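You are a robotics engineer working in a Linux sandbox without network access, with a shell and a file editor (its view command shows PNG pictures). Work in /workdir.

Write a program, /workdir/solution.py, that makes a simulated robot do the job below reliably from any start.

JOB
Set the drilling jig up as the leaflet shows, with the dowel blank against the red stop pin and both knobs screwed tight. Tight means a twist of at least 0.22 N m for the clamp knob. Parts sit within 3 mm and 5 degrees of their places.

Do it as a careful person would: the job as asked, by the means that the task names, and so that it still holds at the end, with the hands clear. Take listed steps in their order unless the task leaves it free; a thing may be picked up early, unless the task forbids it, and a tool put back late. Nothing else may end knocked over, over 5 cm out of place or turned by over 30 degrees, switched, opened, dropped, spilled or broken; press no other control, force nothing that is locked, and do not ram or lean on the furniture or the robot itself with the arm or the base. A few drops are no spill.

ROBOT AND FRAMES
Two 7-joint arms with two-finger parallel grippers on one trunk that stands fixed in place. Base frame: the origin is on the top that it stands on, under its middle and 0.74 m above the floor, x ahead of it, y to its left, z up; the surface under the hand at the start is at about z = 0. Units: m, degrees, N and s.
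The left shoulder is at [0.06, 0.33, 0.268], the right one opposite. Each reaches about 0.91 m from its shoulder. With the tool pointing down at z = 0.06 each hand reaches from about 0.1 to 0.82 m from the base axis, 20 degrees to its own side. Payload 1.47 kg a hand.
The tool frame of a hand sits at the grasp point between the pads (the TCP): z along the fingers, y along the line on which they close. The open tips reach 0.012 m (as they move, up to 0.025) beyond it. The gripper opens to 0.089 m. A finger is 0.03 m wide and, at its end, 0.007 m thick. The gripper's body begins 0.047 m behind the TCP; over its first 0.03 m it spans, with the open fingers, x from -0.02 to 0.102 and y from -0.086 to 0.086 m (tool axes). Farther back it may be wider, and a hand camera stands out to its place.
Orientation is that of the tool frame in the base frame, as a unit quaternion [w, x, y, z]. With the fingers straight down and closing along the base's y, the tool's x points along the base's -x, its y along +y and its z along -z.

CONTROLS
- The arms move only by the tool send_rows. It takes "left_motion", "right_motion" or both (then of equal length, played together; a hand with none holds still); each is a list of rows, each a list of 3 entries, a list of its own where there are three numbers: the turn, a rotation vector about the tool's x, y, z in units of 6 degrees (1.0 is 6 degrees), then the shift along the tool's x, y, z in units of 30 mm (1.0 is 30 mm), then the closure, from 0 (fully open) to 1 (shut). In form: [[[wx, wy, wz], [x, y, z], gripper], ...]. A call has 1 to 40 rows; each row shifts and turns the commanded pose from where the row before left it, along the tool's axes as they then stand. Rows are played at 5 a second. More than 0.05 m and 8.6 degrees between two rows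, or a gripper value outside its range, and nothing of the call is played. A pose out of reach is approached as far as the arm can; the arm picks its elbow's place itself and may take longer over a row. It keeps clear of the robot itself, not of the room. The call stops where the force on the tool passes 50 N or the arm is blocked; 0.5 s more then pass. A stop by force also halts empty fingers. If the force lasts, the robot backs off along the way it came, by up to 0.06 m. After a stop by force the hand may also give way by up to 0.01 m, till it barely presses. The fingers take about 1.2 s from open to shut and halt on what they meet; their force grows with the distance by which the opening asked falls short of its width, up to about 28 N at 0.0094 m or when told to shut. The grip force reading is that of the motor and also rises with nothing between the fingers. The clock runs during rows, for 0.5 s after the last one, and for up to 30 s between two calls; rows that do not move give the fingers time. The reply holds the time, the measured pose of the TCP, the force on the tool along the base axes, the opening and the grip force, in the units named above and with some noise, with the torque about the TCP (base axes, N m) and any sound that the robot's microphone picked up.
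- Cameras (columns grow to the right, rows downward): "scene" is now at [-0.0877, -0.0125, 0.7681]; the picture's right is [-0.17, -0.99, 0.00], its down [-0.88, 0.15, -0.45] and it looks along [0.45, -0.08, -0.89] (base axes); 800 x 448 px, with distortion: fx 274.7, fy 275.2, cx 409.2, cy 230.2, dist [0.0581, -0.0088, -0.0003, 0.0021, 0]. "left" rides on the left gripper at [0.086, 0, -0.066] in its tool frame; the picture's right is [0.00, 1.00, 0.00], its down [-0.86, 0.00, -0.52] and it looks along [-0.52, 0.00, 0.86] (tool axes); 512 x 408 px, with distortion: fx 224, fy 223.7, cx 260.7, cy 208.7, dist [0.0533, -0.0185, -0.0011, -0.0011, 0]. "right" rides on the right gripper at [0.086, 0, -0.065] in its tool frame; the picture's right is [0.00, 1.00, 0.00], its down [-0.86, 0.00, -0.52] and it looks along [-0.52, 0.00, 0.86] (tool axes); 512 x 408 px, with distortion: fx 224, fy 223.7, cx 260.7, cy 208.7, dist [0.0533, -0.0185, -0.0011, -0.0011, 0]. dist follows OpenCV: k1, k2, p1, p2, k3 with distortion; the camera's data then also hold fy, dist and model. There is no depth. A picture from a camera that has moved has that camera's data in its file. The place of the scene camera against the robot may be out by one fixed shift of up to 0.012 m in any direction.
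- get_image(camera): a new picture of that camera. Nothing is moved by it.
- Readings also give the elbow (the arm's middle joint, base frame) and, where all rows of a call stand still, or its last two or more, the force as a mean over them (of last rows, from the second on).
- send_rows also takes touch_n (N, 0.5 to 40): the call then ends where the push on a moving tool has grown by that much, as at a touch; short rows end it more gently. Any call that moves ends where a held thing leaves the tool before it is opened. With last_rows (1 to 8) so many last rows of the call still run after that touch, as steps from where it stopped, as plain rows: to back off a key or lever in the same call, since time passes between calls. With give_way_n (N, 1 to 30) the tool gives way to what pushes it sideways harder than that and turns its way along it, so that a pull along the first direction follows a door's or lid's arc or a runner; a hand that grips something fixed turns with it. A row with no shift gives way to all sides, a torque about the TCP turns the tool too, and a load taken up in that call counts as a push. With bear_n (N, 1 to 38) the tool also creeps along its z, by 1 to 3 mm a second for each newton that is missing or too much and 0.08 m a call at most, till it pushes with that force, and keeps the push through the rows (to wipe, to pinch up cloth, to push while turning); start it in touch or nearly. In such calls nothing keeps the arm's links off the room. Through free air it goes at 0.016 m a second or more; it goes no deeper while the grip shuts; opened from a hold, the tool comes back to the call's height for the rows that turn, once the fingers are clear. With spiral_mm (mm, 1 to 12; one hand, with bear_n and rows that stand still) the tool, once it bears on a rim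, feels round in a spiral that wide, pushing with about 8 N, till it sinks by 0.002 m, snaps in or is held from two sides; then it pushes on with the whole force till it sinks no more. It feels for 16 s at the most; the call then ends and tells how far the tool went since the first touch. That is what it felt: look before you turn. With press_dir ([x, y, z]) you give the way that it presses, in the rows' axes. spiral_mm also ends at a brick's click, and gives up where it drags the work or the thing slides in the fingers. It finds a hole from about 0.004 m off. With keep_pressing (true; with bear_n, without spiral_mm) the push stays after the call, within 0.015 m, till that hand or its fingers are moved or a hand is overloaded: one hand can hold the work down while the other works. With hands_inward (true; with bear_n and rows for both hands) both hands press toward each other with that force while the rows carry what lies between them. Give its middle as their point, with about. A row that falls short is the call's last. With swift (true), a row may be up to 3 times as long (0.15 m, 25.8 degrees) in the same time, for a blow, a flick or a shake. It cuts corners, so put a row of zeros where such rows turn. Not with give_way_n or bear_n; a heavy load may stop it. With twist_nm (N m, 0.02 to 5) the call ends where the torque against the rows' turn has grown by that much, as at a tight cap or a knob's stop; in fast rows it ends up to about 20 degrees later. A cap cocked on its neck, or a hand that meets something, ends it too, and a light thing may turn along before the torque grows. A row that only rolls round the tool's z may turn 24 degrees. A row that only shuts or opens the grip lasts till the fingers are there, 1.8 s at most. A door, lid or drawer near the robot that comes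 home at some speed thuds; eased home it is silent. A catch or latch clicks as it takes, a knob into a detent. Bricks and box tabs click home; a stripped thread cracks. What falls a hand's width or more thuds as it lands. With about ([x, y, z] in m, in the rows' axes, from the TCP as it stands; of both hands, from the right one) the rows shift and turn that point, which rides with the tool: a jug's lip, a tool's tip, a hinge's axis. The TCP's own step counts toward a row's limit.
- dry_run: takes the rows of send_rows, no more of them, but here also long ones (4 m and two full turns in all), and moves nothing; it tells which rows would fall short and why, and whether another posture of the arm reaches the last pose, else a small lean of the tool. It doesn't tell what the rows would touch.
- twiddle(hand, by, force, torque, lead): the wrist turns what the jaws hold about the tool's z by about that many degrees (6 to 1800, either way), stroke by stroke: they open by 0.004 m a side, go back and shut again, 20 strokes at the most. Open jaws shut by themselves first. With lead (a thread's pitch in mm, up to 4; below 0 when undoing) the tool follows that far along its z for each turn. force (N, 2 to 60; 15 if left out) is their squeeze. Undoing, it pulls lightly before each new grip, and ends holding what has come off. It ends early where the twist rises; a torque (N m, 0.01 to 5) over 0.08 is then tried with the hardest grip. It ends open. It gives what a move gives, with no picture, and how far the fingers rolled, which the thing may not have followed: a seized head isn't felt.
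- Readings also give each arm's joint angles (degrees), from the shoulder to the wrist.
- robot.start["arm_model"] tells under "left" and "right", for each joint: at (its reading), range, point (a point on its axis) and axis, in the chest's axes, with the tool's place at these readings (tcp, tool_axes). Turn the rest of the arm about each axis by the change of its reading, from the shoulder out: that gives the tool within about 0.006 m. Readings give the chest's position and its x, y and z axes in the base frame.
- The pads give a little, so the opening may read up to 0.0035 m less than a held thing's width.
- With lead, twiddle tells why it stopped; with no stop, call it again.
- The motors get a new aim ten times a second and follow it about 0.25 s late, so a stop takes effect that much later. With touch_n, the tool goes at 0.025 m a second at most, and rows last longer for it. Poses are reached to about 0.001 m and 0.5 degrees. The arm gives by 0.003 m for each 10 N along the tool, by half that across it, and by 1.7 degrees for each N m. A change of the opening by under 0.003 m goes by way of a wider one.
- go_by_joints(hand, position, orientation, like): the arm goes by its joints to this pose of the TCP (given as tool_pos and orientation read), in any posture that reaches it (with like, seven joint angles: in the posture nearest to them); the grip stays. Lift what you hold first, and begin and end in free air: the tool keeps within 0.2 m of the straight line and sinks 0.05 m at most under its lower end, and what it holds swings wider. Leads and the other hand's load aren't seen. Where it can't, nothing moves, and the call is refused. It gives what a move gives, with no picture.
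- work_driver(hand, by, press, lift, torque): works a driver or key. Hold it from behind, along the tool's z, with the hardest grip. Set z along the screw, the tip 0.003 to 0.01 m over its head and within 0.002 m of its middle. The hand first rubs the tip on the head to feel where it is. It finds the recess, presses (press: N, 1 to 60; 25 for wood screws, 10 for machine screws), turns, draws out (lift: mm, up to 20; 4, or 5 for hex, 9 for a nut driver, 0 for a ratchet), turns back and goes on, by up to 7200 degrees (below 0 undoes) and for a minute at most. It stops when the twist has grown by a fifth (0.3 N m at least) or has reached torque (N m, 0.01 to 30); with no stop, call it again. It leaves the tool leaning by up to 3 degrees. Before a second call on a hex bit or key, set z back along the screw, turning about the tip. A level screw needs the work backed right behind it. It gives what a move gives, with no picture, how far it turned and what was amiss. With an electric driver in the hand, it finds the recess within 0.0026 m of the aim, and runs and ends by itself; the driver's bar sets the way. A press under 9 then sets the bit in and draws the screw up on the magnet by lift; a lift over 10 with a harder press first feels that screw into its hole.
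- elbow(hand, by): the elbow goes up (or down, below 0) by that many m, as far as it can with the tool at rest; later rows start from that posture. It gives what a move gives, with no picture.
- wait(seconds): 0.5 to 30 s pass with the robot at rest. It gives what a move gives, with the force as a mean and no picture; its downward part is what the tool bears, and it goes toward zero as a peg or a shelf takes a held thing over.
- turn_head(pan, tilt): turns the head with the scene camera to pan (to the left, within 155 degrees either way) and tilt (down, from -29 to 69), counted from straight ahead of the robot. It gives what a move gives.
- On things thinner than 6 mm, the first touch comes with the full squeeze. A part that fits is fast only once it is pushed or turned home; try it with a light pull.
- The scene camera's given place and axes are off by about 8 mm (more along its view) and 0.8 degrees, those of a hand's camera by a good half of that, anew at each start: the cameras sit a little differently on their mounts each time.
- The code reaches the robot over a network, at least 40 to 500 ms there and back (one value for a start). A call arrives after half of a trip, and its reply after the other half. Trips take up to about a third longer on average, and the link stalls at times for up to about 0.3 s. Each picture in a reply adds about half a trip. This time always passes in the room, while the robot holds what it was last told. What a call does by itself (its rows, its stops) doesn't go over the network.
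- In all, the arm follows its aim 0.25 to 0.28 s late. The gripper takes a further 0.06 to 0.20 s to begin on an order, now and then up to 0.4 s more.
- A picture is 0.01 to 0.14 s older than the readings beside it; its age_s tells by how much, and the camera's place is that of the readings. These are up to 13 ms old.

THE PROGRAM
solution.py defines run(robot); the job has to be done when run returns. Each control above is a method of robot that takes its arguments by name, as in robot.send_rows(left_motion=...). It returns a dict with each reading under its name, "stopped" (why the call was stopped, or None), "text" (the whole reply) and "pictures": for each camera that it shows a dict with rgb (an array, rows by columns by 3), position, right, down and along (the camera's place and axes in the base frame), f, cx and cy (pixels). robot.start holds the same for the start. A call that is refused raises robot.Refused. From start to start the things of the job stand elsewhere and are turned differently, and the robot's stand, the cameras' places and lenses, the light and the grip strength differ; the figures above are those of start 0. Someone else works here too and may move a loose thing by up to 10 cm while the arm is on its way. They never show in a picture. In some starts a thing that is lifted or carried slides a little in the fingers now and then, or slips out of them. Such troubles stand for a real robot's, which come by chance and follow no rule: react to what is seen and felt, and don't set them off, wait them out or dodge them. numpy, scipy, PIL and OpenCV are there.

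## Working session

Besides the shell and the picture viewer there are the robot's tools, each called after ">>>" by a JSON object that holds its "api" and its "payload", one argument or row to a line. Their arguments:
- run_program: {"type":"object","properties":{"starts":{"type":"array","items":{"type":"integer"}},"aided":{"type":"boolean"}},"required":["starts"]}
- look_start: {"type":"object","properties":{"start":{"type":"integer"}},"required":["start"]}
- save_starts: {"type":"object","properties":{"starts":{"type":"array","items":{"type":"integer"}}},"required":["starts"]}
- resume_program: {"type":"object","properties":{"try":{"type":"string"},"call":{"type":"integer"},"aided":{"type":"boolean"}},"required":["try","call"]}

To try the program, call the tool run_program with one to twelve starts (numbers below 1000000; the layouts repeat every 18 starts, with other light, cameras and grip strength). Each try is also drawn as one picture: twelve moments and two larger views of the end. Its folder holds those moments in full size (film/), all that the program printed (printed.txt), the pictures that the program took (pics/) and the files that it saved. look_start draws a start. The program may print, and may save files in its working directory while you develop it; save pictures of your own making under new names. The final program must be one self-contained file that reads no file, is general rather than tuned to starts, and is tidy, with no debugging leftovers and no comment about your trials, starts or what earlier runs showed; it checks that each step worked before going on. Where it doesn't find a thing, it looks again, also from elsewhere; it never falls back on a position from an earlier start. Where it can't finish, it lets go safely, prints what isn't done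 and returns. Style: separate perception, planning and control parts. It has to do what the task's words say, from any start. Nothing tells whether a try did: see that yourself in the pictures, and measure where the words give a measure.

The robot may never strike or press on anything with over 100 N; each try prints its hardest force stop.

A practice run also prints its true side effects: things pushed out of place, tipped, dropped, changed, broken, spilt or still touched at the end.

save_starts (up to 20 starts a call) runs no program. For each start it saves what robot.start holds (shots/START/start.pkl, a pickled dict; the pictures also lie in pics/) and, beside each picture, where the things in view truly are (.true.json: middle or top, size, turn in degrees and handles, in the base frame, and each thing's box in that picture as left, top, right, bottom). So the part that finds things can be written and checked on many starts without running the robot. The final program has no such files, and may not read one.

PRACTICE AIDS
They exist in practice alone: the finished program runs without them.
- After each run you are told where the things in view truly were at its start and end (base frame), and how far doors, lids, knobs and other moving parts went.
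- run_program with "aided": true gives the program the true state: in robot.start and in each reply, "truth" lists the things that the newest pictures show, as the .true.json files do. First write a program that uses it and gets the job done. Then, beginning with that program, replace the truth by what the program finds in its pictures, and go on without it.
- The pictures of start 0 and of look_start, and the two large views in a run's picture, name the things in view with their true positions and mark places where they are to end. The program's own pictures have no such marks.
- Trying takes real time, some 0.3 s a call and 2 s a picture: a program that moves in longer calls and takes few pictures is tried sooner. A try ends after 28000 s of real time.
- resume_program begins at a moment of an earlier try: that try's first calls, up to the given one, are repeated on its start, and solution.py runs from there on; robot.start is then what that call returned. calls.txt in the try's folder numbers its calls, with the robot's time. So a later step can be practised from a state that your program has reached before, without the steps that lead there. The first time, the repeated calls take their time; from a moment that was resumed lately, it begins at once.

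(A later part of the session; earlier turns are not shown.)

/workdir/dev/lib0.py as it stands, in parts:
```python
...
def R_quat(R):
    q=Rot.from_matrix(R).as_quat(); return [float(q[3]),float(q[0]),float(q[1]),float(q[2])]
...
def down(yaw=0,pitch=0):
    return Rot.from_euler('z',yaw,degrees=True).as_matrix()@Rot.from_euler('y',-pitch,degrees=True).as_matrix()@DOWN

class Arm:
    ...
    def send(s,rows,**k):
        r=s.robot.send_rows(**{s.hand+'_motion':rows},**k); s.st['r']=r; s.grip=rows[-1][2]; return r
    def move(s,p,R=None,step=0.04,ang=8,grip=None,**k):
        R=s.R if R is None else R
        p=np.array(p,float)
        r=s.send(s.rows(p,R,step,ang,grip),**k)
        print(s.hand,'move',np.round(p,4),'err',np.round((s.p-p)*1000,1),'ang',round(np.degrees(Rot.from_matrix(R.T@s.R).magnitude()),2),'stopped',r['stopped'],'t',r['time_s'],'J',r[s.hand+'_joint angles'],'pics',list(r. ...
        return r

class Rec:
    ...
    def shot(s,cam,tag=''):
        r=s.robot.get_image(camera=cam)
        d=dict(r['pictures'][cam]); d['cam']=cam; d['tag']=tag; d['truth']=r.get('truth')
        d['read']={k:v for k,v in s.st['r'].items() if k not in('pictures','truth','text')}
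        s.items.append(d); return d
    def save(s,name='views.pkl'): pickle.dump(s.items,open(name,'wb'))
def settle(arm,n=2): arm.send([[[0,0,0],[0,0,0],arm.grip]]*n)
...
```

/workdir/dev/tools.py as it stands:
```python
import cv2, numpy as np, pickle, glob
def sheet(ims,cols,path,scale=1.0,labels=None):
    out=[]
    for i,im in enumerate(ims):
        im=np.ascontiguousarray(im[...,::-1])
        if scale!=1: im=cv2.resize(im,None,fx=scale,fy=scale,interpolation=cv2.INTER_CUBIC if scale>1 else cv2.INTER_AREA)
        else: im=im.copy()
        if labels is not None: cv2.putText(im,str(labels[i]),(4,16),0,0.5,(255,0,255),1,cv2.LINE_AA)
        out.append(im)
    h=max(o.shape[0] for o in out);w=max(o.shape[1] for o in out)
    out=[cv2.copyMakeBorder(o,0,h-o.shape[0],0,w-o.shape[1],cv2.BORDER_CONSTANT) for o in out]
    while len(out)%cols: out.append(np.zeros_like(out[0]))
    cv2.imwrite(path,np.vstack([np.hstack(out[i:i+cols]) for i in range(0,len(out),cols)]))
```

View /workdir/tmp/a.png

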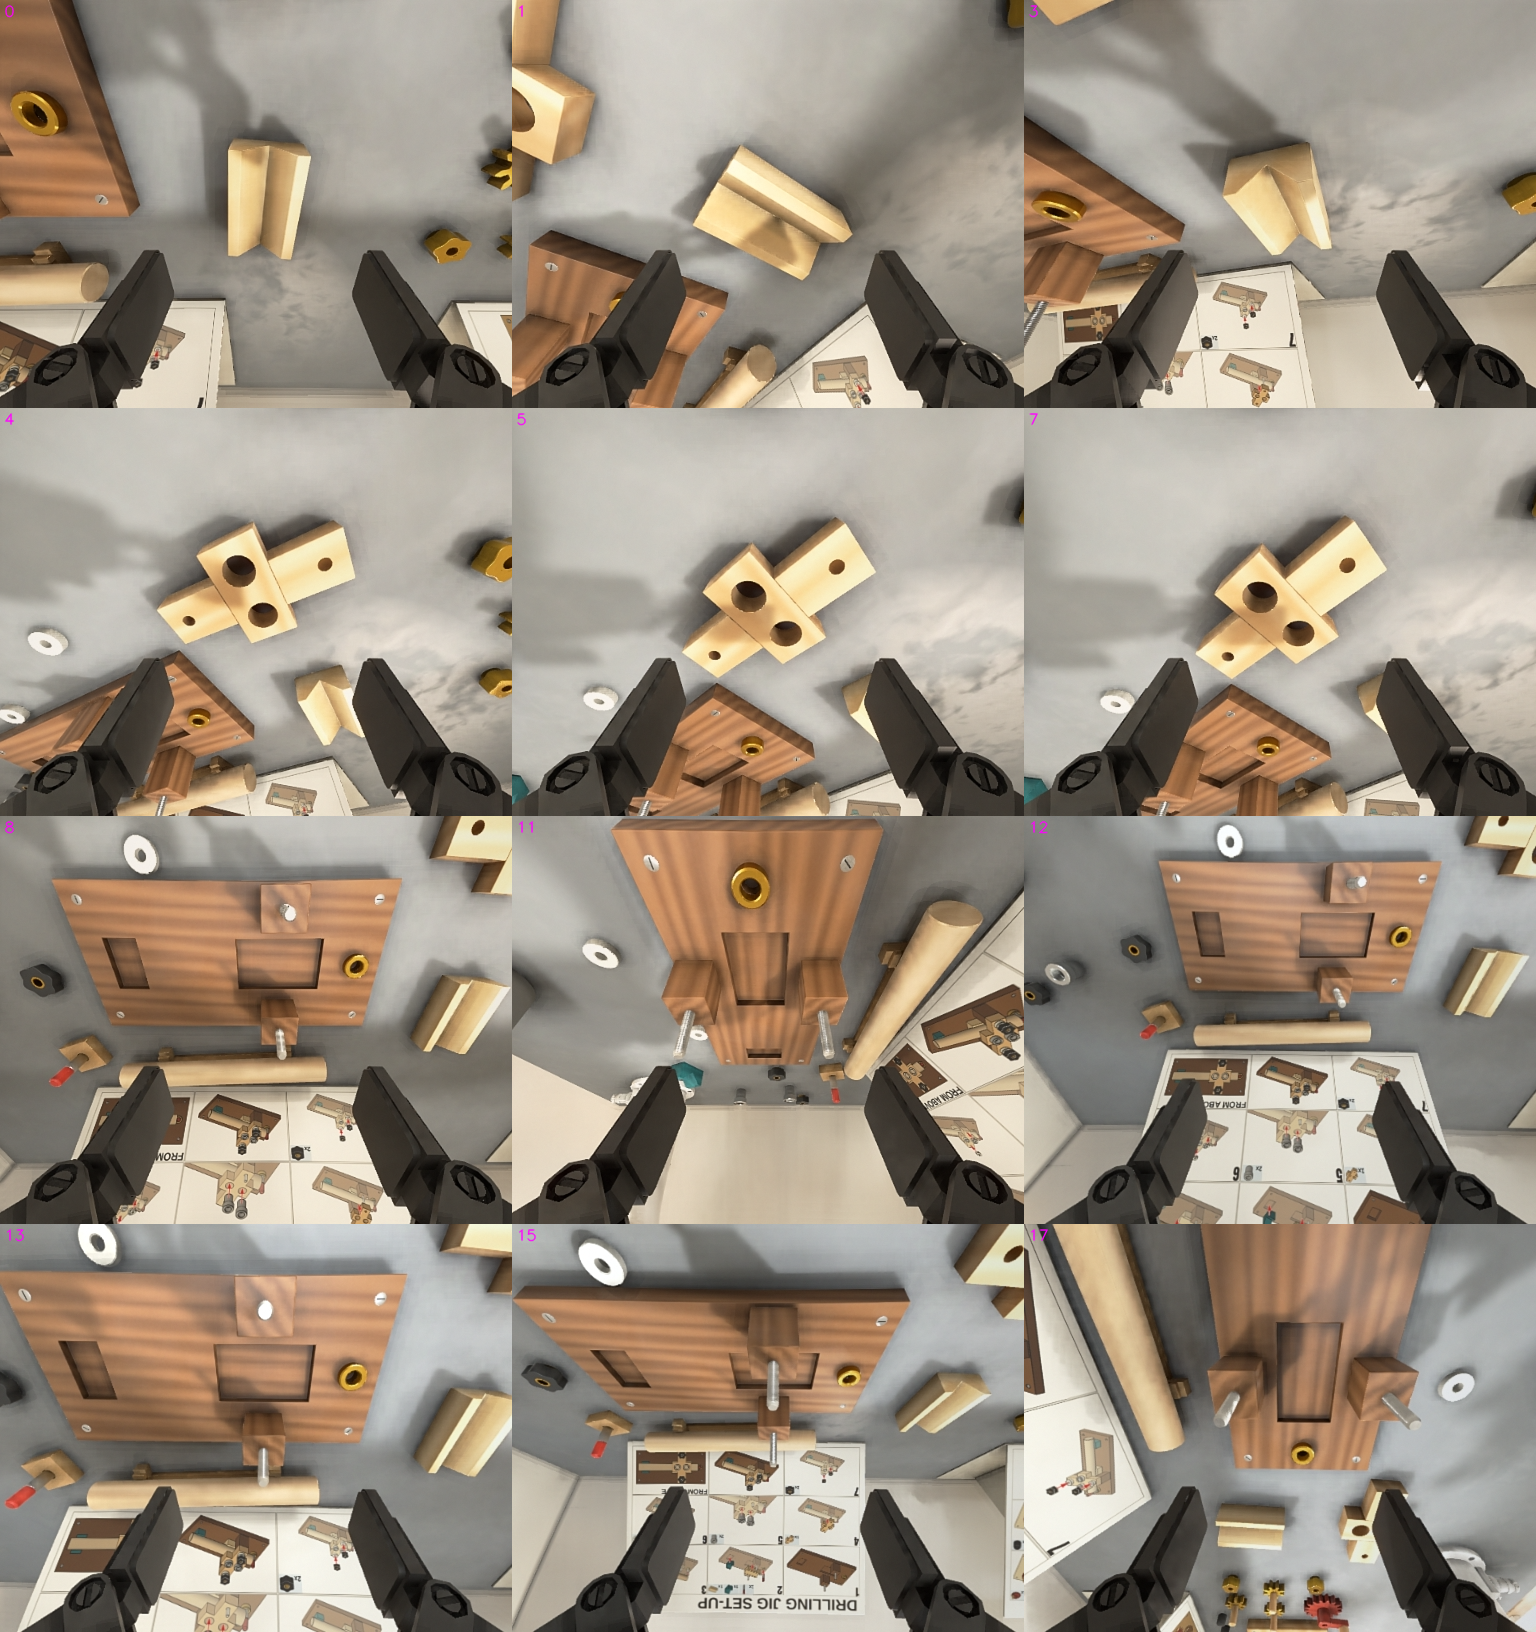

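View /workdir/runs/003_start12/film.png

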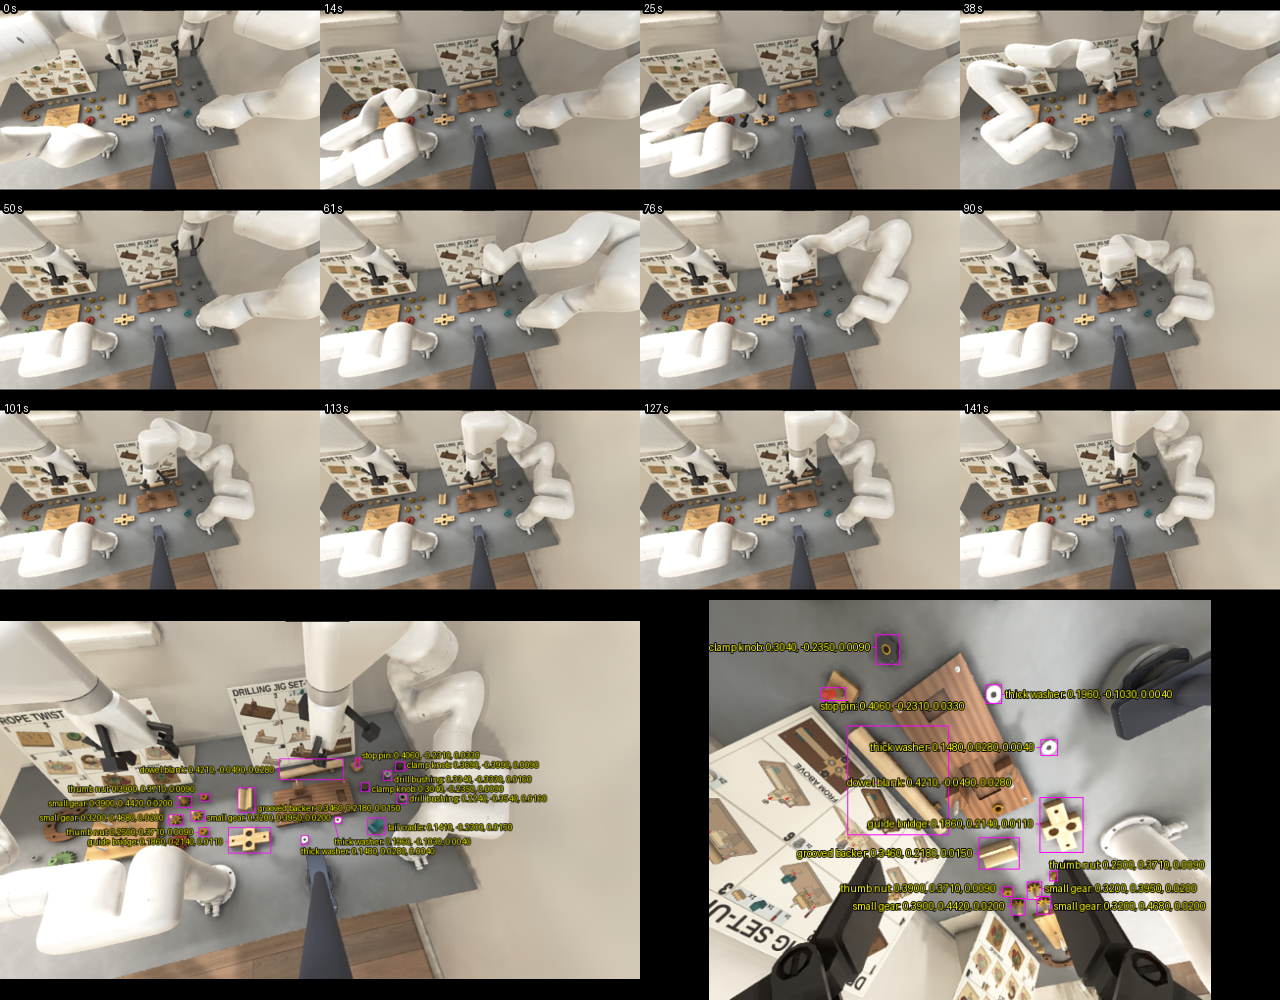

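```bash
cd /workdir; cat > dev/k1.py <<'EOF'
import pickle,numpy as np
from scipy.spatial.transform import Rotation as Rot
np.set_printoptions(precision=4,suppress=True,linewidth=160)
s=pickle.load(open('shots/12/start.pkl','rb'))
V=pickle.load(open('runs/003_start12/views.pkl','rb'))
def fk(m,q,chest):
    R=np.eye(3);t=np.zeros(3);pts=[];axs=[]
    for i in range(7):
        a=np.array(m['axis'][i]);a/=np.linalg.norm(a);p=np.array(m['point'][i])
        pts.append(R@p+t+chest);axs.append(R@a)
        Ri=Rot.from_rotvec(a*np.radians(q[i]-m['at'][i])).as_matrix()
        t=t+R@(p-Ri@p);R=R@Ri
    return R@np.array(m['tcp'])+t+chest,R@np.array(m['tool_axes']).T,np.array(pts),np.array(axs)
for h in ['left','right']:
    m=s['arm_model'][h]
    p,R,pts,axs=fk(m,np.zeros(7),np.array(s['chest position']))
    print(h,p);print(R);print(np.hstack([pts,axs]))
for v in V[:22]:
    h=v['cam'];r=v['read'];m=s['arm_model'][h]
    p,R,pts,axs=fk(m,r[h+'_joint angles'],np.array(s['chest position']))
    q=r[h+'_orientation'];Rr=Rot.from_quat(q[1:]+q[:1]).as_matrix()
    Rc=np.c_[v['right'],v['down'],v['along']]
    print(h,(p-r[h+'_tool_pos'])*1000,np.degrees(Rot.from_matrix(R.T@Rr).magnitude()).round(2),Rr.T@(v['position']-r[h+'_tool_pos'])*1000,np.degrees(Rot.from_matrix(Rr.T@Rc).as_rotvec()).round(2),r['chest position'])
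print(V[0]['dist'],V[15]['dist'],V[15]['cx'],V[15]['cy'])
for i in range(4):
    s=pickle.load(open(f'shots/{i}/start.pkl','rb'));print([(s['pictures'][c]['dist'],s['pictures'][c]['cx']) for c in ('left','scene')])
EOF
python3 dev/k1.py
```

```text
left [-0.0409  0.3302  1.1504]
[[-1.  0. -0.]
 [-0. -1. -0.]
 [-0. -0.  1.]]
[[ 0.0601  0.3302  0.2681  0.      0.     -1.    ]
 [ 0.0601  0.3302  0.2681  0.      1.      0.    ]
 [ 0.0601  0.3302  0.5611  0.     -0.0001 -1.    ]
 [ 0.1126  0.3302  0.5611 -0.      1.     -0.    ]
 [ 0.0352  0.3302  0.9036 -0.      0.     -1.    ]
 [ 0.0352  0.3302  0.9036 -0.0001  1.      0.    ]
 [-0.0409  0.3302  1.0006  0.      0.     -1.    ]]
right [-0.0409 -0.3298  1.1505]
[[-1.     -0.0001 -0.0001]
 [ 0.0001 -1.      0.    ]
 [-0.0001  0.      1.    ]]
[[ 0.0601 -0.3298  0.2681  0.      0.      1.    ]
 [ 0.0601 -0.3298  0.2681  0.0001  1.      0.    ]
 [ 0.0602 -0.3298  0.5611  0.0001  0.      1.    ]
 [ 0.1126 -0.3298  0.5612  0.      1.     -0.    ]
 [ 0.0351 -0.3298  0.9037 -0.0001  0.      1.    ]
 [ 0.0351 -0.3298  0.9037  0.0001  1.     -0.    ]
 [-0.0409 -0.3298  1.0007 -0.0001  0.      1.    ]]
left [ 0.0041  0.4519 -0.2436] 0.07 [ 86.5   1.4 -66.2] [-24.49 -24.34  87.46] [0.0001, 0.0002, 0.2681]
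left [ 0.1745 -0.2132  0.4803] 0.19 [ 87.8089   0.3365 -66.5403] [-24.39 -24.26  87.57] [0.0001, 0.0002, 0.2681]
left [0.1348 0.3002 0.0612] 0.04 [ 87.7819   0.1442 -66.1817] [-24.42 -24.36  87.47] [0.0001, 0.0002, 0.2681]
left [ 0.0441  0.1412 -0.0441] 0.12 [ 86.8049   1.0387 -66.771 ] [-24.48 -24.24  87.6 ] [0.0001, 0.0002, 0.2681]
left [0.2671 0.0846 0.5233] 0.07 [ 87.3927   0.8883 -66.5328] [-24.51 -24.3   87.57] [0.0001, 0.0002, 0.2681]
left [0.3639 0.2803 0.1446] 0.07 [ 87.3599   0.7207 -66.4576] [-24.46 -24.28  87.53] [0.0001, 0.0002, 0.2681]
left [0.4524 0.4919 0.1829] 0.08 [ 87.592    0.7599 -66.2546] [-24.44 -24.3   87.52] [0.0001, 0.0002, 0.2681]
left [0.4524 0.4919 0.1829] 0.08 [ 87.592    0.7599 -66.2546] [-24.45 -24.3   87.52] [0.0001, 0.0002, 0.2681]
left [0.091  0.2538 0.1973] 0.04 [ 86.9353   1.2938 -66.1292] [-24.53 -24.32  87.49] [0.0001, 0.0002, 0.2681]
left [-0.1598 -0.3531 -0.09  ] 0.09 [ 87.569    0.2676 -66.1732] [-24.42 -24.32  87.45] [0.0001, 0.0002, 0.2681]
left [0.2093 0.181  0.2912] 0.07 [ 87.608  -0.344 -66.5  ] [-24.31 -24.32  87.55] [0.0001, 0.0002, 0.2681]
left [ 0.069  -0.0532  0.0097] 0.05 [ 87.2723  -0.2272 -66.8287] [-24.42 -24.26  87.55] [0.0001, 0.0002, 0.2681]
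right [ 0.1142 -0.0233 -0.2462] 0.05 [ 87.    1.3 -66.9] [-24.49 -24.35  87.48] [0.0001, 0.0002, 0.2681]
right [0.0977 0.3904 0.1256] 0.09 [ 87.    1.5 -66.7] [-24.49 -24.33  87.48] [0.0001, 0.0002, 0.2681]
right [0.0027 0.242  0.5531] 0.02 [ 87.   1. -67.] [-24.46 -24.33  87.48] [0.0001, 0.0002, 0.2681]
right [-0.1752  0.1042  0.1379] 0.12 [ 86.4261   1.1838 -67.3584] [-24.56 -24.32  87.5 ] [0.0001, 0.0002, 0.2681]
right [0.375  0.1235 0.0168] 0.09 [ 85.3327   0.9538 -66.7656] [-24.47 -24.36  87.47] [0.0001, 0.0002, 0.2681]
right [ 0.0793 -0.131  -0.2343] 0.09 [ 85.0991   0.3515 -66.9009] [-24.51 -24.35  87.4 ] [0.0001, 0.0002, 0.2681]
right [0.071  0.4049 0.0155] 0.15 [ 85.0372   0.7013 -66.5901] [-24.48 -24.42  87.52] [0.0001, 0.0002, 0.2681]
right [0.1554 0.4392 0.259 ] 0.06 [ 85.1412   0.129  -66.5994] [-24.47 -24.39  87.48] [0.0001, 0.0002, 0.2681]
right [0.4326 0.2589 0.2371] 0.14 [ 85.3279   1.2405 -66.8679] [-24.43 -24.39  87.53] [0.0001, 0.0002, 0.2681]
right [ 0.3775  0.1405 -0.1715] 0.1 [ 85.4793   1.1408 -66.4946] [-24.43 -24.43  87.4 ] [0.0001, 0.0002, 0.2681]
[ 0.0533 -0.0185 -0.0011 -0.0011  0.    ] [ 0.0533 -0.0185 -0.0011 -0.0011  0.    ] 260.7 208.7
[(array([ 0.0533, -0.0185, -0.0011, -0.0011,  0.    ]), 260.7), (array([ 0.0581, -0.0088, -0.0003,  0.0021,  0.    ]), 409.2)]
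[(array([ 0.0533, -0.0185, -0.0011, -0.0011,  0.    ]), 260.7), (array([ 0.0581, -0.0088, -0.0003,  0.0021,  0.    ]), 409.2)]
[(array([ 0.0533, -0.0185, -0.0011, -0.0011,  0.    ]), 260.7), (array([ 0.0581, -0.0088, -0.0003,  0.0021,  0.    ]), 409.2)]
[(array([ 0.0533, -0.0185, -0.0011, -0.0011,  0.    ]), 260.7), (array([ 0.0581, -0.0088, -0.0003,  0.0021,  0.    ]), 409.2)]
```

```bash
cd /workdir; cat >> dev/tools.py <<'EOF'
def proj(pic,X):
    Rc=np.c_[pic['right'],pic['down'],pic['along']]
    c=(X-pic['position'])@Rc
    z=np.maximum(c[...,2],1e-3);x=c[...,0]/z;y=c[...,1]/z
    k1,k2,p1,p2,_=pic['dist'];r2=np.minimum(x*x+y*y,3.5);g=1+k1*r2+k2*r2*r2
    u=pic['f']*(x*g+2*p1*x*y+p2*(r2+2*x*x))+pic['cx'];v=pic['fy']*(y*g+p1*(r2+2*y*y)+2*p2*x*y)+pic['cy']
    return np.stack([u,v],-1)
def ortho(pic,x0,x1,y0,y1,res,z=0,grid=None):
    xs=np.arange(x1,x0,-res);ys=np.arange(y1,y0,-res)
    X=np.stack(np.broadcast_arrays(xs[:,None],ys[None,:],z),-1)
    uv=proj(pic,X).astype(np.float32)
    im=cv2.remap(pic['rgb'],uv[...,0],uv[...,1],cv2.INTER_CUBIC)
    if grid:
        for x in np.arange(np.ceil(x0/grid),x1/grid)*grid:
            r=int(round((x1-x)/res));im[r:r+1,::4]=(0,0,255);cv2.putText(im,f'{x:.2f}',(0,r),0,0.35,(255,0,0),1)
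        for y in np.arange(np.ceil(y0/grid),y1/grid)*grid:
            c=int(round((y1-y)/res));im[::4,c:c+1]=(0,0,255);cv2.putText(im,f'{y:.2f}',(c,10),0,0.35,(255,0,0),1)
    return im
EOF
python3 -c "
import sys;sys.path.insert(0,'dev')
from tools import *
ims=[];lab=[]
for i in [0,6,8,12,13,16]:
    s=pickle.load(open(f'shots/{i}/start.pkl','rb'))
    for c in ['scene','right']:
        ims.append(ortho(s['pictures'][c],-0.2,0.8,-0.95,0.5 if c=='scene' else -0.1,0.003,grid=0.1));lab.append(i)
ims=[np.hstack(ims[i:i+2]) for i in range(0,12,2)]
sheet(ims,2,'tmp/a.png',labels=lab[::2])
"
```

```text
(no output)
```

View /workdir/tmp/a.png

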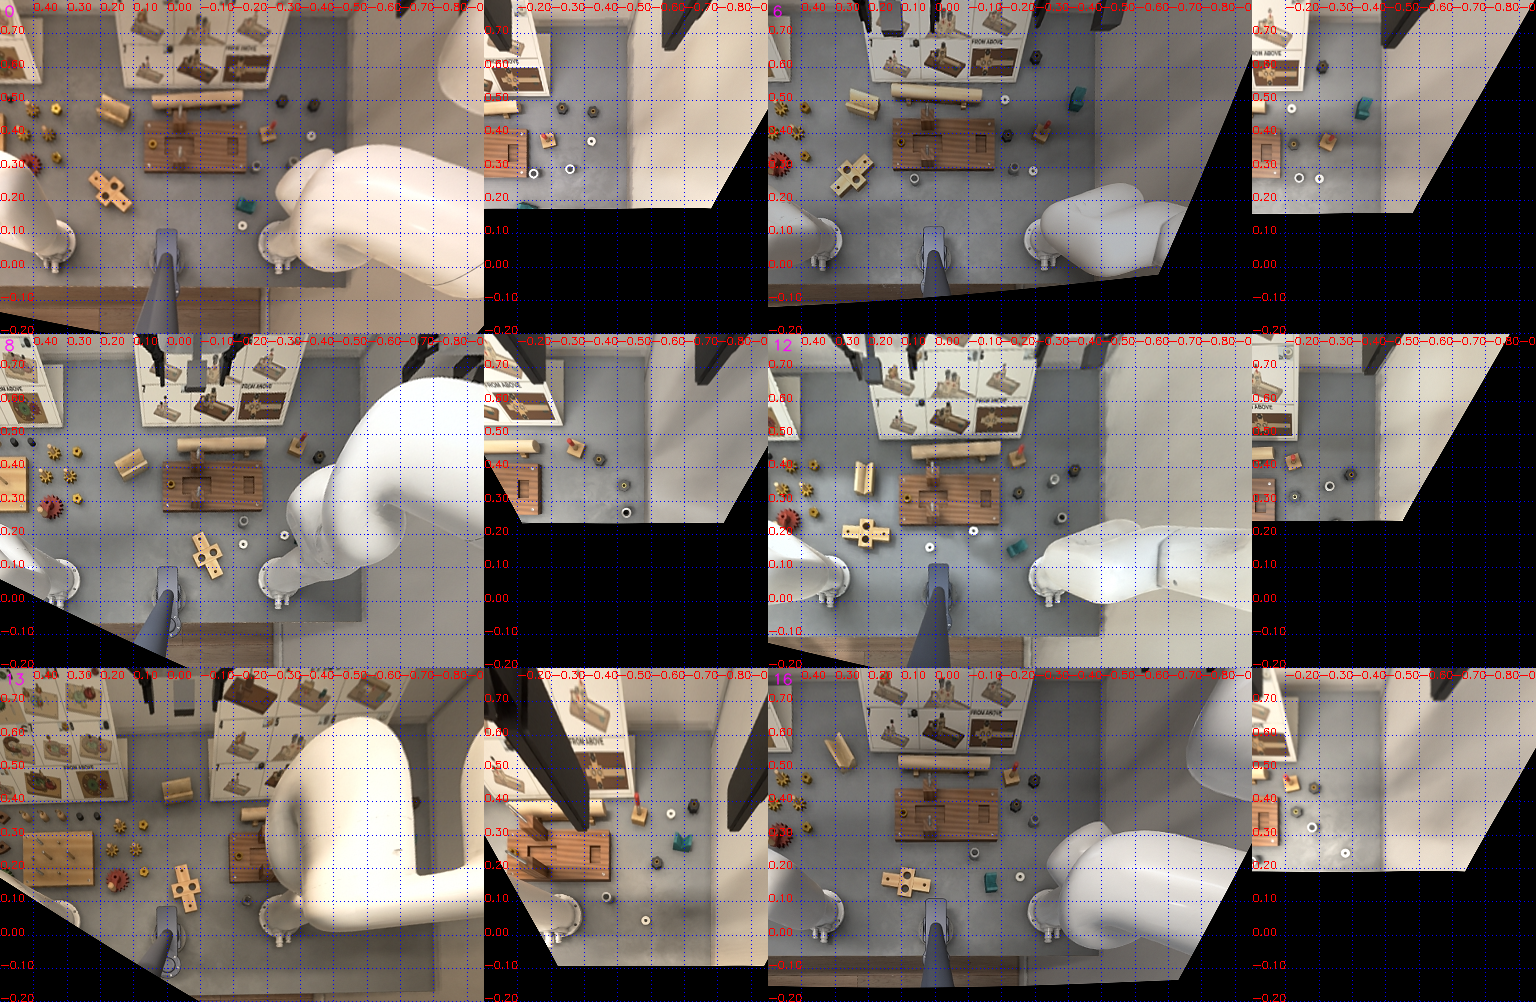

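```bash
cd /workdir; cat > dev/kin0.py <<'EOF'

def rot_y(a):
    c,s,o,z=np.cos(a),np.sin(a),np.ones_like(a),np.zeros_like(a)
    return np.stack([c,z,s,z,o,z,-s,z,c],-1).reshape(np.shape(a)+(3,3))
def rot_z(a):
    c,s,o,z=np.cos(a),np.sin(a),np.ones_like(a),np.zeros_like(a)
    return np.stack([c,-s,z,s,c,z,z,z,o],-1).reshape(np.shape(a)+(3,3))
def wrap(a): return (a+np.pi)%(2*np.pi)-np.pi
class Kin:
    def __init__(s,model,chest):
        R=np.eye(3);t=np.zeros(3);pts=[];axs=[]
        for a,p,at in zip(np.array(model['axis']),np.array(model['point']),model['at']):
            pts.append(R@p+t);axs.append(R@a)
            Ri=Rot.from_rotvec(-a/np.linalg.norm(a)*np.radians(at)).as_matrix()
            t=t+R@(p-Ri@p);R=R@Ri
        s.sign=np.sign(np.sum(axs,axis=1))
        s.S=pts[0]+chest
        f=np.array([1,0,1.])
        s.a=(pts[3]-pts[0])*f; s.b=(pts[5]-pts[3])*f; s.c=(R@model['tcp']+t-pts[5])*f
        s.R0=np.round(R@np.array(model['tool_axes']).T)
        s.lim=np.radians(model['range'])
    def fk(s,q):
        q=np.asarray(q)*s.sign
        R2=rot_z(q[...,0])@rot_y(q[...,1]);R3=R2@rot_z(q[...,2]);R4=R3@rot_y(q[...,3]);R6=R4@rot_z(q[...,4])@rot_y(q[...,5])
        E=s.S+R3@s.a;W=E+R4@s.b
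        return W+R6@s.c,R6@rot_z(q[...,6])@s.R0,E,W
    def ik(s,p,R,q7):
        R6=R@s.R0.T@rot_z(-q7*s.sign[6]); d=p-R6@s.c-s.S; L=np.linalg.norm(d,axis=-1)
        la,lb=np.linalg.norm(s.a),np.linalg.norm(s.b)
        cs=(L*L-la*la-lb*lb)/(2*la*lb); ok=np.abs(cs)<1
        q4=np.arccos(np.clip(cs,-1,1))+np.arctan2(s.a[0],s.a[2])-np.arctan2(s.b[0],s.b[2])
        v=s.a+rot_y(q4)@s.b; u=d/L[:,None]
        ref=rot_z(np.arctan2(d[:,1],d[:,0]))@rot_y(np.arccos(u[:,2])-np.arctan2(v[:,0],v[:,2]))
        f=(ref@rot_y(q4))[...,2]; n=R6[...,1]
        C=np.sum(f*u,-1)*np.sum(u*n,-1);A=np.sum(f*n,-1)-C;B=np.sum(np.cross(u,f)*n,-1)
        h=np.hypot(A,B)+1e-12; ok&=np.abs(C)<h
        out=[]
        for sw in (1,-1):
            psi=np.arctan2(B,A)+sw*np.arccos(np.clip(-C/h,-1,1))
            R3=Rot.from_rotvec(u*psi[:,None]).as_matrix()@ref
            M=(R3@rot_y(q4)).swapaxes(-1,-2)@R6
            q5=np.arctan2(-M[:,0,1],M[:,1,1]);q6=np.arctan2(-M[:,2,0],M[:,2,2])
            for sh in (1,-1):
                q=np.stack([np.arctan2(sh*R3[:,1,2],sh*R3[:,0,2]),sh*np.arccos(np.clip(R3[:,2,2],-1,1)),np.arctan2(sh*R3[:,2,1],-sh*R3[:,2,0]),q4,q5,q6,q7*s.sign[6]],-1)*s.sign
                out.append(q[ok&np.all((q>s.lim[:,0])&(q<s.lim[:,1]),-1)])
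        return np.vstack(out)
    def planar_q7(s,p,R):
        az=np.arctan2(*(p-s.S)[1::-1]); n=np.array([-np.sin(az),np.cos(az),0])@R@s.R0.T
        return np.arctan2(n[0],n[1])*s.sign[6]
    def postures(s,p,R,step=5):
        return s.ik(p,R,wrap(s.planar_q7(p,R)+np.radians(np.arange(0,360,step))))
EOF
cat dev/lib0.py dev/kin0.py > tmp/t.py; cat >> tmp/t.py <<'EOF'
import re
np.set_printoptions(precision=3,suppress=True,linewidth=160)
s=pickle.load(open('shots/12/start.pkl','rb'))
K={h:Kin(s['arm_model'][h],np.array(s['chest position'])) for h in ('left','right')}
for l in open('runs/003_start12/printed.txt'):
    m=re.search(r'J (\[.*?\])',l)
    if m and l.startswith('right') and ('outside' in l) :
        q=np.radians(eval(m.group(1)));p,R,E,W=K['right'].fk(q);print(np.degrees(q),E,W,'forearm' in l)
k=K['right']
for p,yaw in [((0.35,-0.1,0.05),180),((0.19,-0.346,0.025),180)]:
    p=np.array(p);R=down(yaw)
    Q=k.postures(p,R,10);P,RR,E,W=k.fk(Q)
    print(len(Q),np.abs(P-p).max(),np.abs(RR-R).max())
    for q,e in zip(Q,E):
        if e[2]>0.45 and abs(q[0])<1.8: print(np.degrees(q).round(0),e)
EOF
python3 tmp/t.py
```

```text
[ 143.9  -51.9  -80.2  134.9  -57.1   61.6 -175.2] [ 0.272 -0.421  0.456] [ 0.301 -0.079  0.38 ] True
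[ 154.1  -93.8  -65.7  133.5  -78.4  106.9 -123.8] [ 0.345 -0.415  0.27 ] [ 0.312 -0.093  0.406] False
[ 154.   -93.4  -66.1  131.6  -76.8  106.9 -121.3] [ 0.345 -0.415  0.272] [ 0.323 -0.092  0.406] False
[ 154.   -93.2  -66.2  131.6  -76.6  106.9 -121.2] [ 0.345 -0.415  0.273] [ 0.323 -0.091  0.406] False
[ 154.   -93.1  -66.5  132.   -76.5  106.8 -121.8] [ 0.345 -0.415  0.273] [ 0.32  -0.091  0.404] False
[ 154.   -93.   -66.6  132.2  -76.5  106.7 -121.7] [ 0.345 -0.415  0.274] [ 0.319 -0.09   0.404] False
[ 157.   -90.7  -56.2  127.1  -69.1  114.4 -117.4] [ 0.347 -0.404  0.294] [ 0.32  -0.104  0.473] False
[ 155.3  -91.5  -56.8  128.9  -69.3  114.3 -117.9] [ 0.345 -0.413  0.289] [ 0.319 -0.11   0.466] False
[ 155.3  -91.5  -57.   129.4  -69.3  114.2 -117.9] [ 0.345 -0.413  0.289] [ 0.316 -0.109  0.464] False
[ 158.   -87.9  -48.5  123.   -63.1  120.8 -114.4] [ 0.345 -0.403  0.314] [ 0.318 -0.125  0.527] False
[ 158.5  -91.7  -47.5  125.2  -64.4  123.5 -113.8] [ 0.348 -0.402  0.295] [ 0.317 -0.132  0.518] False
[ 159.3  -94.7  -46.4  126.9  -65.8  125.2 -112.5] [ 0.35  -0.399  0.28 ] [ 0.315 -0.137  0.512] False
[ 156.2  -82.4  -45.   121.3  -56.9  121.1 -115.3] [ 0.336 -0.411  0.344] [ 0.302 -0.138  0.562] False
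[ 159.1  -85.7  -44.   122.2  -58.7  123.8 -114.2] [ 0.343 -0.399  0.328] [ 0.3   -0.136  0.556] False
[ 159.4  -88.9  -43.7  125.4  -60.3  124.3 -113.9] [ 0.346 -0.399  0.312] [ 0.294 -0.14   0.543] False
42 1.312283615106935e-13 7.616716186482027e-13
[  88.   44.  -68.  122. -127.  -53.  168.] [ 0.117 -0.116  0.467]
[  72.   30.  -44.  118. -149.  -43. -172.] [ 0.152 -0.169  0.502]
[  62.   27.  -30.  117. -160.  -41. -162.] [ 0.166 -0.19   0.508]
[  50.   25.  -15.  116. -170.  -40. -152.] [ 0.18  -0.208  0.512]
[  27.   25.   15.  116.  170.  -40. -132.] [ 0.206 -0.241  0.512]
[  15.   27.   30.  117.  160.  -41. -122.] [ 0.221 -0.259  0.508]
[   5.   30.   44.  118.  149.  -43. -112.] [ 0.237 -0.277  0.502]
[  -4.   36.   56.  120.  138.  -47. -102.] [ 0.257 -0.298  0.489]
[-11.  44.  68. 122. 127. -53. -92.] [ 0.282 -0.323  0.467]
[ -92.  -44.  112.  122. -127.  -53.  168.] [ 0.117 -0.116  0.467]
[ 38.   2.  -0. 150.   0.  29.  38.] [ 0.108 -0.292  0.56 ]
[-38.   7.  75. 149. -14.  30.  48.] [ 0.13  -0.32   0.557]
[-46.  14.  81. 148. -27.  32.  58.] [ 0.154 -0.351  0.55 ]
[-49.  24.  83. 147. -41.  37.  68.] [ 0.181 -0.388  0.534]
[-50.  37.  85. 145. -56.  47.  78.] [ 0.216 -0.436  0.499]
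[-53. -37.  95. 145.  56.  47.  -2.] [-0.008 -0.154  0.499]
[-55. -24.  97. 147.  41.  37.   8.] [ 0.031 -0.199  0.534]
[-58. -14.  99. 148.  27.  32.  18.] [ 0.061 -0.234  0.55 ]
[-65.  -7. 105. 149.  14.  30.  28.] [ 0.085 -0.264  0.557]
38 7.34412530789541e-14 8.693782458332914e-13
[  80.   45. -111.  178. -113.  -46.   83.] [ 0.143 -0.148  0.489]
[  86.   33. -117.  175. -123.  -36.   93.] [ 0.117 -0.192  0.526]
[  92.   26. -121.  174. -131.  -30.  103.] [ 0.102 -0.223  0.543]
[  98.   21. -125.  172. -139.  -27.  113.] [ 0.093 -0.247  0.552]
[-100.   33.  117.  175.  123.  -36. -107.] [ 0.081 -0.477  0.526]
[-94.  45. 111. 178. 113. -46. -97.] [ 0.096 -0.526  0.489]
[-100.  -45.   69.  178. -113.  -46.   83.] [ 0.143 -0.148  0.489]
[ -94.  -33.   63.  175. -123.  -36.   93.] [ 0.117 -0.192  0.526]
[ -88.  -26.   59.  174. -131.  -30.  103.] [ 0.102 -0.223  0.543]
[ -82.  -21.   55.  172. -139.  -27.  113.] [ 0.093 -0.247  0.552]
[ -76.  -17.   52.  170. -146.  -24.  123.] [ 0.087 -0.266  0.558]
[ -68.  -14.   47.  169. -153.  -23.  133.] [ 0.083 -0.282  0.561]
[ -58.  -11.   41.  168. -160.  -22.  143.] [ 0.08  -0.296  0.563]
[ -45.   -9.   31.  167. -167.  -21.  153.] [ 0.078 -0.309  0.565]
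[ -28.   -8.   18.  167. -173.  -21.  163.] [ 0.076 -0.32   0.565]
[  31.   -9.  -31.  167.  167.  -21. -167.] [ 0.072 -0.355  0.565]
[  44.  -11.  -41.  168.  160.  -22. -157.] [ 0.071 -0.367  0.563]
[  54.  -14.  -47.  169.  153.  -23. -147.] [ 0.07  -0.381  0.561]
[  62.  -17.  -52.  170.  146.  -24. -137.] [ 0.07  -0.398  0.558]
[  68.  -21.  -55.  172.  139.  -27. -127.] [ 0.071 -0.418  0.552]
[  74.  -26.  -59.  174.  131.  -30. -117.] [ 0.074 -0.443  0.543]
[  80.  -33.  -63.  175.  123.  -36. -107.] [ 0.081 -0.477  0.526]
[ 86. -45. -69. 178. 113. -46. -97.] [ 0.096 -0.526  0.489]
```

```bash
cd /workdir; cat > dev/e3.py <<'EOF'
LOG=open('log.txt','w')
def print(*a): LOG.write(' '.join(map(str,a))+'\n'); LOG.flush()
def run(robot):
    st={'r':robot.start}
    L=Arm(robot,'left',st); A=Arm(robot,'right',st); rec=Rec(robot,st)
    K={h:Kin(robot.start['arm_model'][h],np.array(robot.start['chest position'])) for h in ('left','right')}
    def go(arm,p,R):
        k=K[arm.hand];p=np.array(p,float);Q=k.postures(p,R);q0=np.radians(st['r'][arm.hand+'_joint angles'])
        _,_,E,W=k.fk(Q)
        margin=np.minimum(Q-k.lim[:,0],k.lim[:,1]-Q)
        cost=-10*E[:,2]+0.05*np.abs(Q-q0).sum(1)+0.1*np.abs(Q[:,2])+0.1*np.abs(Q[:,4])+10*np.maximum(0,np.radians([15,10,15,4,20,10,15])-margin).sum(1)+50*np.maximum(0,-0.42-E[:,1])
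        q=Q[np.argmin(cost)]
        t=st['r']['time_s']
        try: r=robot.go_by_joints(hand=arm.hand,position=list(p),orientation=R_quat(R),like=list(np.degrees(q)))
        except robot.Refused as e: print('REFUSED',e,np.degrees(q).round(0)); return
        st['r']=r
        print('go',p.round(3),np.degrees(q).round(0),np.round(r[arm.hand+'_joint angles']),'err',((arm.p-p)*1000).round(1),r['stopped'],round(r['time_s']-t,1),[l for l in r['text'].split('\n') if l.split(':')[0] not in r])
        settle(arm)
    def hov(arm,tg,d,yaw,pitch):
        R=down(yaw,pitch); go(arm,np.array(tg)-R@np.array([0,0,d]),R)
    go(L,[0.33,0.30,0.30],down(-90))
    go(A,[0.36,-0.25,0.30],down(-90)); rec.shot('right','survey')
    c=[0.34,-0.13,0.02]
    for yaw,pitch,d,tg in [(180,0,0.22,c),(180,0,0.13,[0.33,-0.07,0.02]),(-90,0,0.13,[0.34,-0.1,0.02]),(-45,0,0.16,c),(90,0,0.16,[0.34,-0.2,0.02]),(135,0,0.14,c),(-90,30,0.14,[0.34,-0.1,0.05]),(0,30,0.14,[0.34,-0.1,0.05]),(0,0,0.2,c),(-90,-20,0.2,c)]:
        hov(A,tg,d,yaw,pitch); rec.shot('right','base')
    for tag,tg in [('pin',[0.451,-0.383,0.04]),('knob',[0.419,-0.448,0.009]),('bush',[0.224,-0.219,0.016])]:
        go(A,[tg[0],tg[1],0.2],down(-90))
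        for yaw,pitch,d in [(-90,0,0.06),(-30,0,0.05),(-60,25,0.06)]:
            if tag=='bush': yaw-=90; d+=0.02
            if tag=='bush' and pitch: pitch=10
            hov(A,tg,d,yaw,pitch); rec.shot('right',tag)
        A.move(A.p+[0,0,0.1])
    for tag,tg,yaws in [('washer',[0.19,-0.346,0.004],(180,-130)),('cradle',[0.177,-0.403,0.015],(172,-160))]:
        for yaw in yaws:
            go(A,[tg[0],tg[1],0.16],down(yaw))
            A.move([tg[0],tg[1],0.06],down(yaw),step=0.02); settle(A); rec.shot('right',tag)
            A.move([tg[0],tg[1],0.16],down(yaw),step=0.02)
    go(A,[0.3,-0.3,0.25],down(180))
    go(A,[0.33,0.0,0.2],down(-90))
    go(L,[0.33,0.27,0.2],down(-90,59))
    for g in (0,0.4,0.66,0.87,1):
        A.send([[[0,0,0],[0,0,0],g]]*3); print(g,st['r']['right_finger_gap'],st['r']['right_grasp_force']); rec.shot('left','grip'); rec.shot('right','fingers')
    go(A,[0.33,0.0,0.2],down(180))
    for g in (0.66,0):
        A.send([[[0,0,0],[0,0,0],g]]*3); rec.shot('left','grip')
    rec.save()
EOF
cat dev/lib0.py dev/kin0.py dev/e3.py > solution.py
```

```text
(no output)
```

>>> {"api": "run_program", "payload": {
  "starts": [8]
}}

```text
start 8: the program ran to its end; ended at 161 s after 116 calls; force stops 0; side effects: pressed on wallx- with the arm or base; picture: runs/004_start8/film.png
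truly, at the start (base frame, m): grooved backer middle [0.397, 0.109, 0.015], turned 119.0 degrees; tail cradle middle [0.177, -0.403, 0.015], turned 172.0 degrees; stop pin middle [0.451, -0.383, 0.033], turned -112.0 degrees; dowel blank middle [0.448, -0.153, 0.028], turned -89.0 degrees; guide bridge middle [0.127, -0.114, 0.011], turned 116.0 degrees; drill bushing middle [0.224, -0.219, 0.016], turned 135.0 degrees; thick washer middle [0.19, -0.346, 0.004], turned 84.0 degrees; drill bushing middle [0.27, -0.525, 0.016], turned 161.0 degrees; thick washer middle [0.164, -0.222, 0.004], turned 91.0 degrees; clamp knob middle [0.346, -0.519, 0.009], turned -51.0 degrees; clamp knob middle [0.419, -0.448, 0.009], turned 145.0 degrees; pin stand middle [0.451, -0.383, 0.008], turned -112.0 degrees; single dowel rest middle [0.448, -0.153, 0.009], turned -89.0 degrees; drilling jig leaflet middle [0.617, -0.132, 0.133], turned -90.0 degrees
truly, at the end (base frame, m): grooved backer middle [0.397, 0.109, 0.015], turned 119.0 degrees; tail cradle middle [0.177, -0.403, 0.015], turned 172.0 degrees; stop pin middle [0.451, -0.383, 0.033], turned -112.0 degrees; dowel blank middle [0.448, -0.153, 0.028], turned -89.0 degrees; guide bridge middle [0.127, -0.114, 0.011], turned 116.0 degrees; drill bushing middle [0.224, -0.219, 0.016], turned 135.0 degrees; thick washer middle [0.19, -0.346, 0.004], turned 84.0 degrees; drill bushing middle [0.27, -0.525, 0.016], turned 161.0 degrees; thick washer middle [0.164, -0.222, 0.004], turned 91.0 degrees; clamp knob middle [0.346, -0.519, 0.009], turned -51.0 degrees; clamp knob middle [0.419, -0.448, 0.009], turned 145.0 degrees; thumb nut middle [0.3, 0.272, 0.009], turned -90.0 degrees; small gear middle [0.37, 0.296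, 0.02], turned -70.0 degrees; crank gear middle [0.276, 0.353, 0.032], turned 170.0 degrees; small gear middle [0.37, 0.368, 0.02], turned -90.0 degrees; thumb nut middle [0.44, 0.272, 0.009], turned -90.0 degrees
```

```bash
cd /workdir; d=$(ls -d runs/* | tail -1); sed 's/  */ /g; s/\. / /g' $d/log.txt | cut -c1-200
```

```text
go [0.33 0.3 0.3 ] [ 6 -41 0 140 0 81 96.] [ 5 -41 1 140 1 81 95.] err [ 0.2 0.1 -0.1] None 5.2 []
go [ 0.36 -0.25 0.3 ] [ 15 -33 -0 135 0 78 -75.] [ 14 -33 1 135 1 78 -76.] err [-0.2 0.2 -0.1] None 5.2 []
go [ 0.34 -0.13 0.24] [ 36 -25 0 139 0 66 36.] [ 36 -25 -1 139 -0 66 36.] err [ 0.2 0 -0.1] None 3.6 []
go [ 0.33 -0.07 0.15] [ 44 -12 -0 143 0 49 44.] [ 39 -12 5 143 1 49 43.] err [-0.4 0.3 -0.1] None 1.8 []
go [ 0.34 -0.1 0.15] [ 39 -14 0 146 0 49 -51.] [ 40 -14 -1 146 -0 48 -50.] err [-0.1 0.2 0.1] None 3.3 []
go [ 0.34 -0.13 0.18] [ 36 -21 -0 146 -0 55 -99.] [ 36 -21 -0 146 -0 55 -99.] err [ 0 -0.1 -0.2] None 2.4 []
go [ 0.34 -0.2 0.18] [ 25 -29 -0 152 0 57 115.] [ 24 -29 1 152 0 57 114.] err [ 0.1 0 -0.2] None 5.6 []
go [ 0.34 -0.13 0.16] [ 36 -19 -0 148 0 51 81.] [ 35 -19 0 148 0 51 80.] err [0.5 0 0.1] None 2.1 []
go [ 0.34 -0.03 0.171] [ 63 12 -8 112 -15 82 -29.] [ 59 12 -3 112 -16 82 -28.] err [ 0.1 0.4 -0.1] None 3.6 []
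go [ 0.27 -0.1 0.171] [ 75 -7 3 143 137 -46 108.] [ 73 -7 5 143 138 -45 108.] err [-0.1 -0.1 -0.4] None 5.4 []
go [ 0.34 -0.13 0.22] [ 36 -24 -0 142 -0 62 -144.] [ 36 -24 -1 142 -0 62 -144.] err [ 0.2 0.1 -0.2] None 6.3 []
go [ 0.34 -0.198 0.208] [ 14 -36 -1 155 22 59 -88.] [ 15 -36 -2 155 22 58 -88.] err [-0.3 0 -0.4] None 2.6 []
go [ 0.451 -0.383 0.2 ] [ -8 -12 -0 135 -0 58 -98.] [ -8 -12 -0 135 1 58 -98.] err [ 0.4 -0.7 -0.4] None 1.9 []
go [ 0.451 -0.383 0.1 ] [ -8 -2 -0 143 -0 39 -98.] [ -8 -2 -0 143 0 39 -98.] err [ 0 -0.2 -0.1] None 1.3 []
go [ 0.451 -0.383 0.09 ] [ -8 -1 0 143 0 37 -158.] [ -6 -1 -1 143 0 37 -158.] err [-0.6 0.3 -0.2] None 2.6 []
go [ 0.438 -0.361 0.094] [ 2 -8 0 153 -47 30 -77.] [ -0 -8 2 153 -47 30 -78.] err [-0 0.2 -0.2] None 3.0 []
right move [ 0.4383 -0.3608 0.1942] err [-1 0.4 -1.1] ang 0.27 stopped None t 76.9 J [4.6, -22.2, 0.9, 149.2, -31.4, 46.4, -94.0] pics []
go [ 0.419 -0.448 0.2 ] [ -18 -16 -0 138 -0 58 -108.] [ -18 -16 0 138 0 58 -108.] err [-0.1 0 0 ] None 1.6 []
go [ 0.419 -0.448 0.069] [ -18 -0 -0 147 -0 33 -108.] [ -18 0 -1 147 0 33 -109.] err [ 0.2 0 -0.5] None 1.5 []
go [ 0.419 -0.448 0.059] [ -98 7 78 147 -14 32 -158.] [ -97 7 77 147 -13 32 -159.] err [ 0.1 0.6 -0.1] None 3.0 []
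go [ 0.406 -0.426 0.063] [-44 -7 30 160 -58 17 -78.] [-42 -7 29 160 -58 17 -78.] err [-0.2 0.6 0 ] None 3.1 []
right move [ 0.4062 -0.4256 0.1633] err [-2.1 -0.3 0.4] ang 0.25 stopped None t 92.6 J [-22.7, -27.6, 15.5, 159.7, -22.9, 33.3, -110.2] pics []
REFUSED it found no way there; nothing moved [ -31 -36 43 145 -154 -65 84.]
REFUSED it found no way there; nothing moved [ 102 -21 -56 154 153 -42 -111.]
go [ 0.224 -0.219 0.086] [ -37 -20 58 154 -153 -39 119.] [ -39 -21 60 155 -151 -40 116.] err [ 0 -0.1 -0.2] None 6.4 []
go [ 0.236 -0.212 0.095] [ 35 -33 -2 169 -0 54 4.] [ 34 -33 -1 169 -0 54 3.] err [-0.5 0.1 -0.1] None 4.4 []
right move [ 0.2363 -0.2121 0.1944] err [-0.2 1.5 -0 ] ang 0.36 stopped None t 107.7 J [34.1, -43.9, -0.6, 157.3, 0.3, 76.4, 3.5] pics []
REFUSED it found no way there; nothing moved [ -63 -45 31 161 -155 -62 128.]
right move [ 0.19 -0.346 0.06 ] err [13.6 41.9 49.5] ang 10.38 stopped stopped in row 8 (right hand): the arm was blocked (forearm on something outside); the commanded pose is now the measured one t 1
right move [ 0.19 -0.346 0.16 ] err [ 1.2 1.1 -1.6] ang 0.53 stopped None t 113.7 J [20.5, -91.1, -23.4, 176.9, -23.2, 94.1, 18.8] pics []
REFUSED it found no way there; nothing moved [ -63 -45 31 161 -155 -62 78.]
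right move [ 0.19 -0.346 0.06 ] err [-1.9 -2.9 61.8] ang 32.28 stopped stopped in row 4 (right hand): the arm was blocked; the commanded pose is now the measured one t 115.8 J [28.2, -102.8, -40.5, 18
right move [ 0.19 -0.346 0.16 ] err [ -2.2 -3.5 -37.3] ang 31.36 stopped stopped in row 2 (right hand): the arm was blocked (forearm on something outside); the commanded pose is now the measured one t
REFUSED it found no way there; nothing moved [ -89 -44 33 160 -155 -61 111.]
right move [ 0.177 -0.403 0.06 ] err [ 9.3 52 60.8] ang 26.08 stopped stopped in row 2 (right hand): the arm was blocked (forearm on something outside); the commanded pose is now the measured one t 11
right move [ 0.177 -0.403 0.16 ] err [ 8.1 44.9 -33 ] ang 22.5 stopped None t 122.5 J [27.3, -103.4, -39.5, 180.5, -39.9, 103.8, 13.0] pics []
REFUSED it found no way there; nothing moved [ -89 -44 33 160 -155 -61 83.]
right move [ 0.177 -0.403 0.06 ] err [ 7 41.3 61.7] ang 5.54 stopped stopped in row 2 (right hand): the arm was blocked; the commanded pose is now the measured one t 124.0 J [27.5, -105.4, -42.6, 180.
right move [ 0.177 -0.403 0.16 ] err [ 5.6 35.5 -32.7] ang 5.01 stopped stopped in row 2 (right hand): the arm was blocked (forearm on something outside); the commanded pose is now the measured one t 
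go [ 0.3 -0.3 0.25] [ 7 -49 -0 152 -0 77 7.] [ 7 -48 0 152 0 77 7.] err [ 0.1 0.3 -0.2] None 2.1 []
go [0.33 0 0.2 ] [ 51 -6 0 129 0 58 -39.] [ 48 -7 3 129 0 57 -40.] err [ 0.3 -1.2 -0.2] None 2.6 []
go [0.33 0.27 0.2 ] [-32 -19 3 153 50 87 38.] [-31 -19 2 153 49 87 39.] err [ 0.4 -0.3 0.3] None 2.1 []
0 0.0886 0.2
0.4 0.0528 0.0
0.66 0.03 0.0
0.87 0.0121 0.0
1 0.0002 23.2
go [0.33 0 0.2 ] [ 51 -6 -0 129 -0 58 51.] [ 50 -6 1 129 0 58 50.] err [ 0.1 -0.2 0.2] None 3.6 []
```

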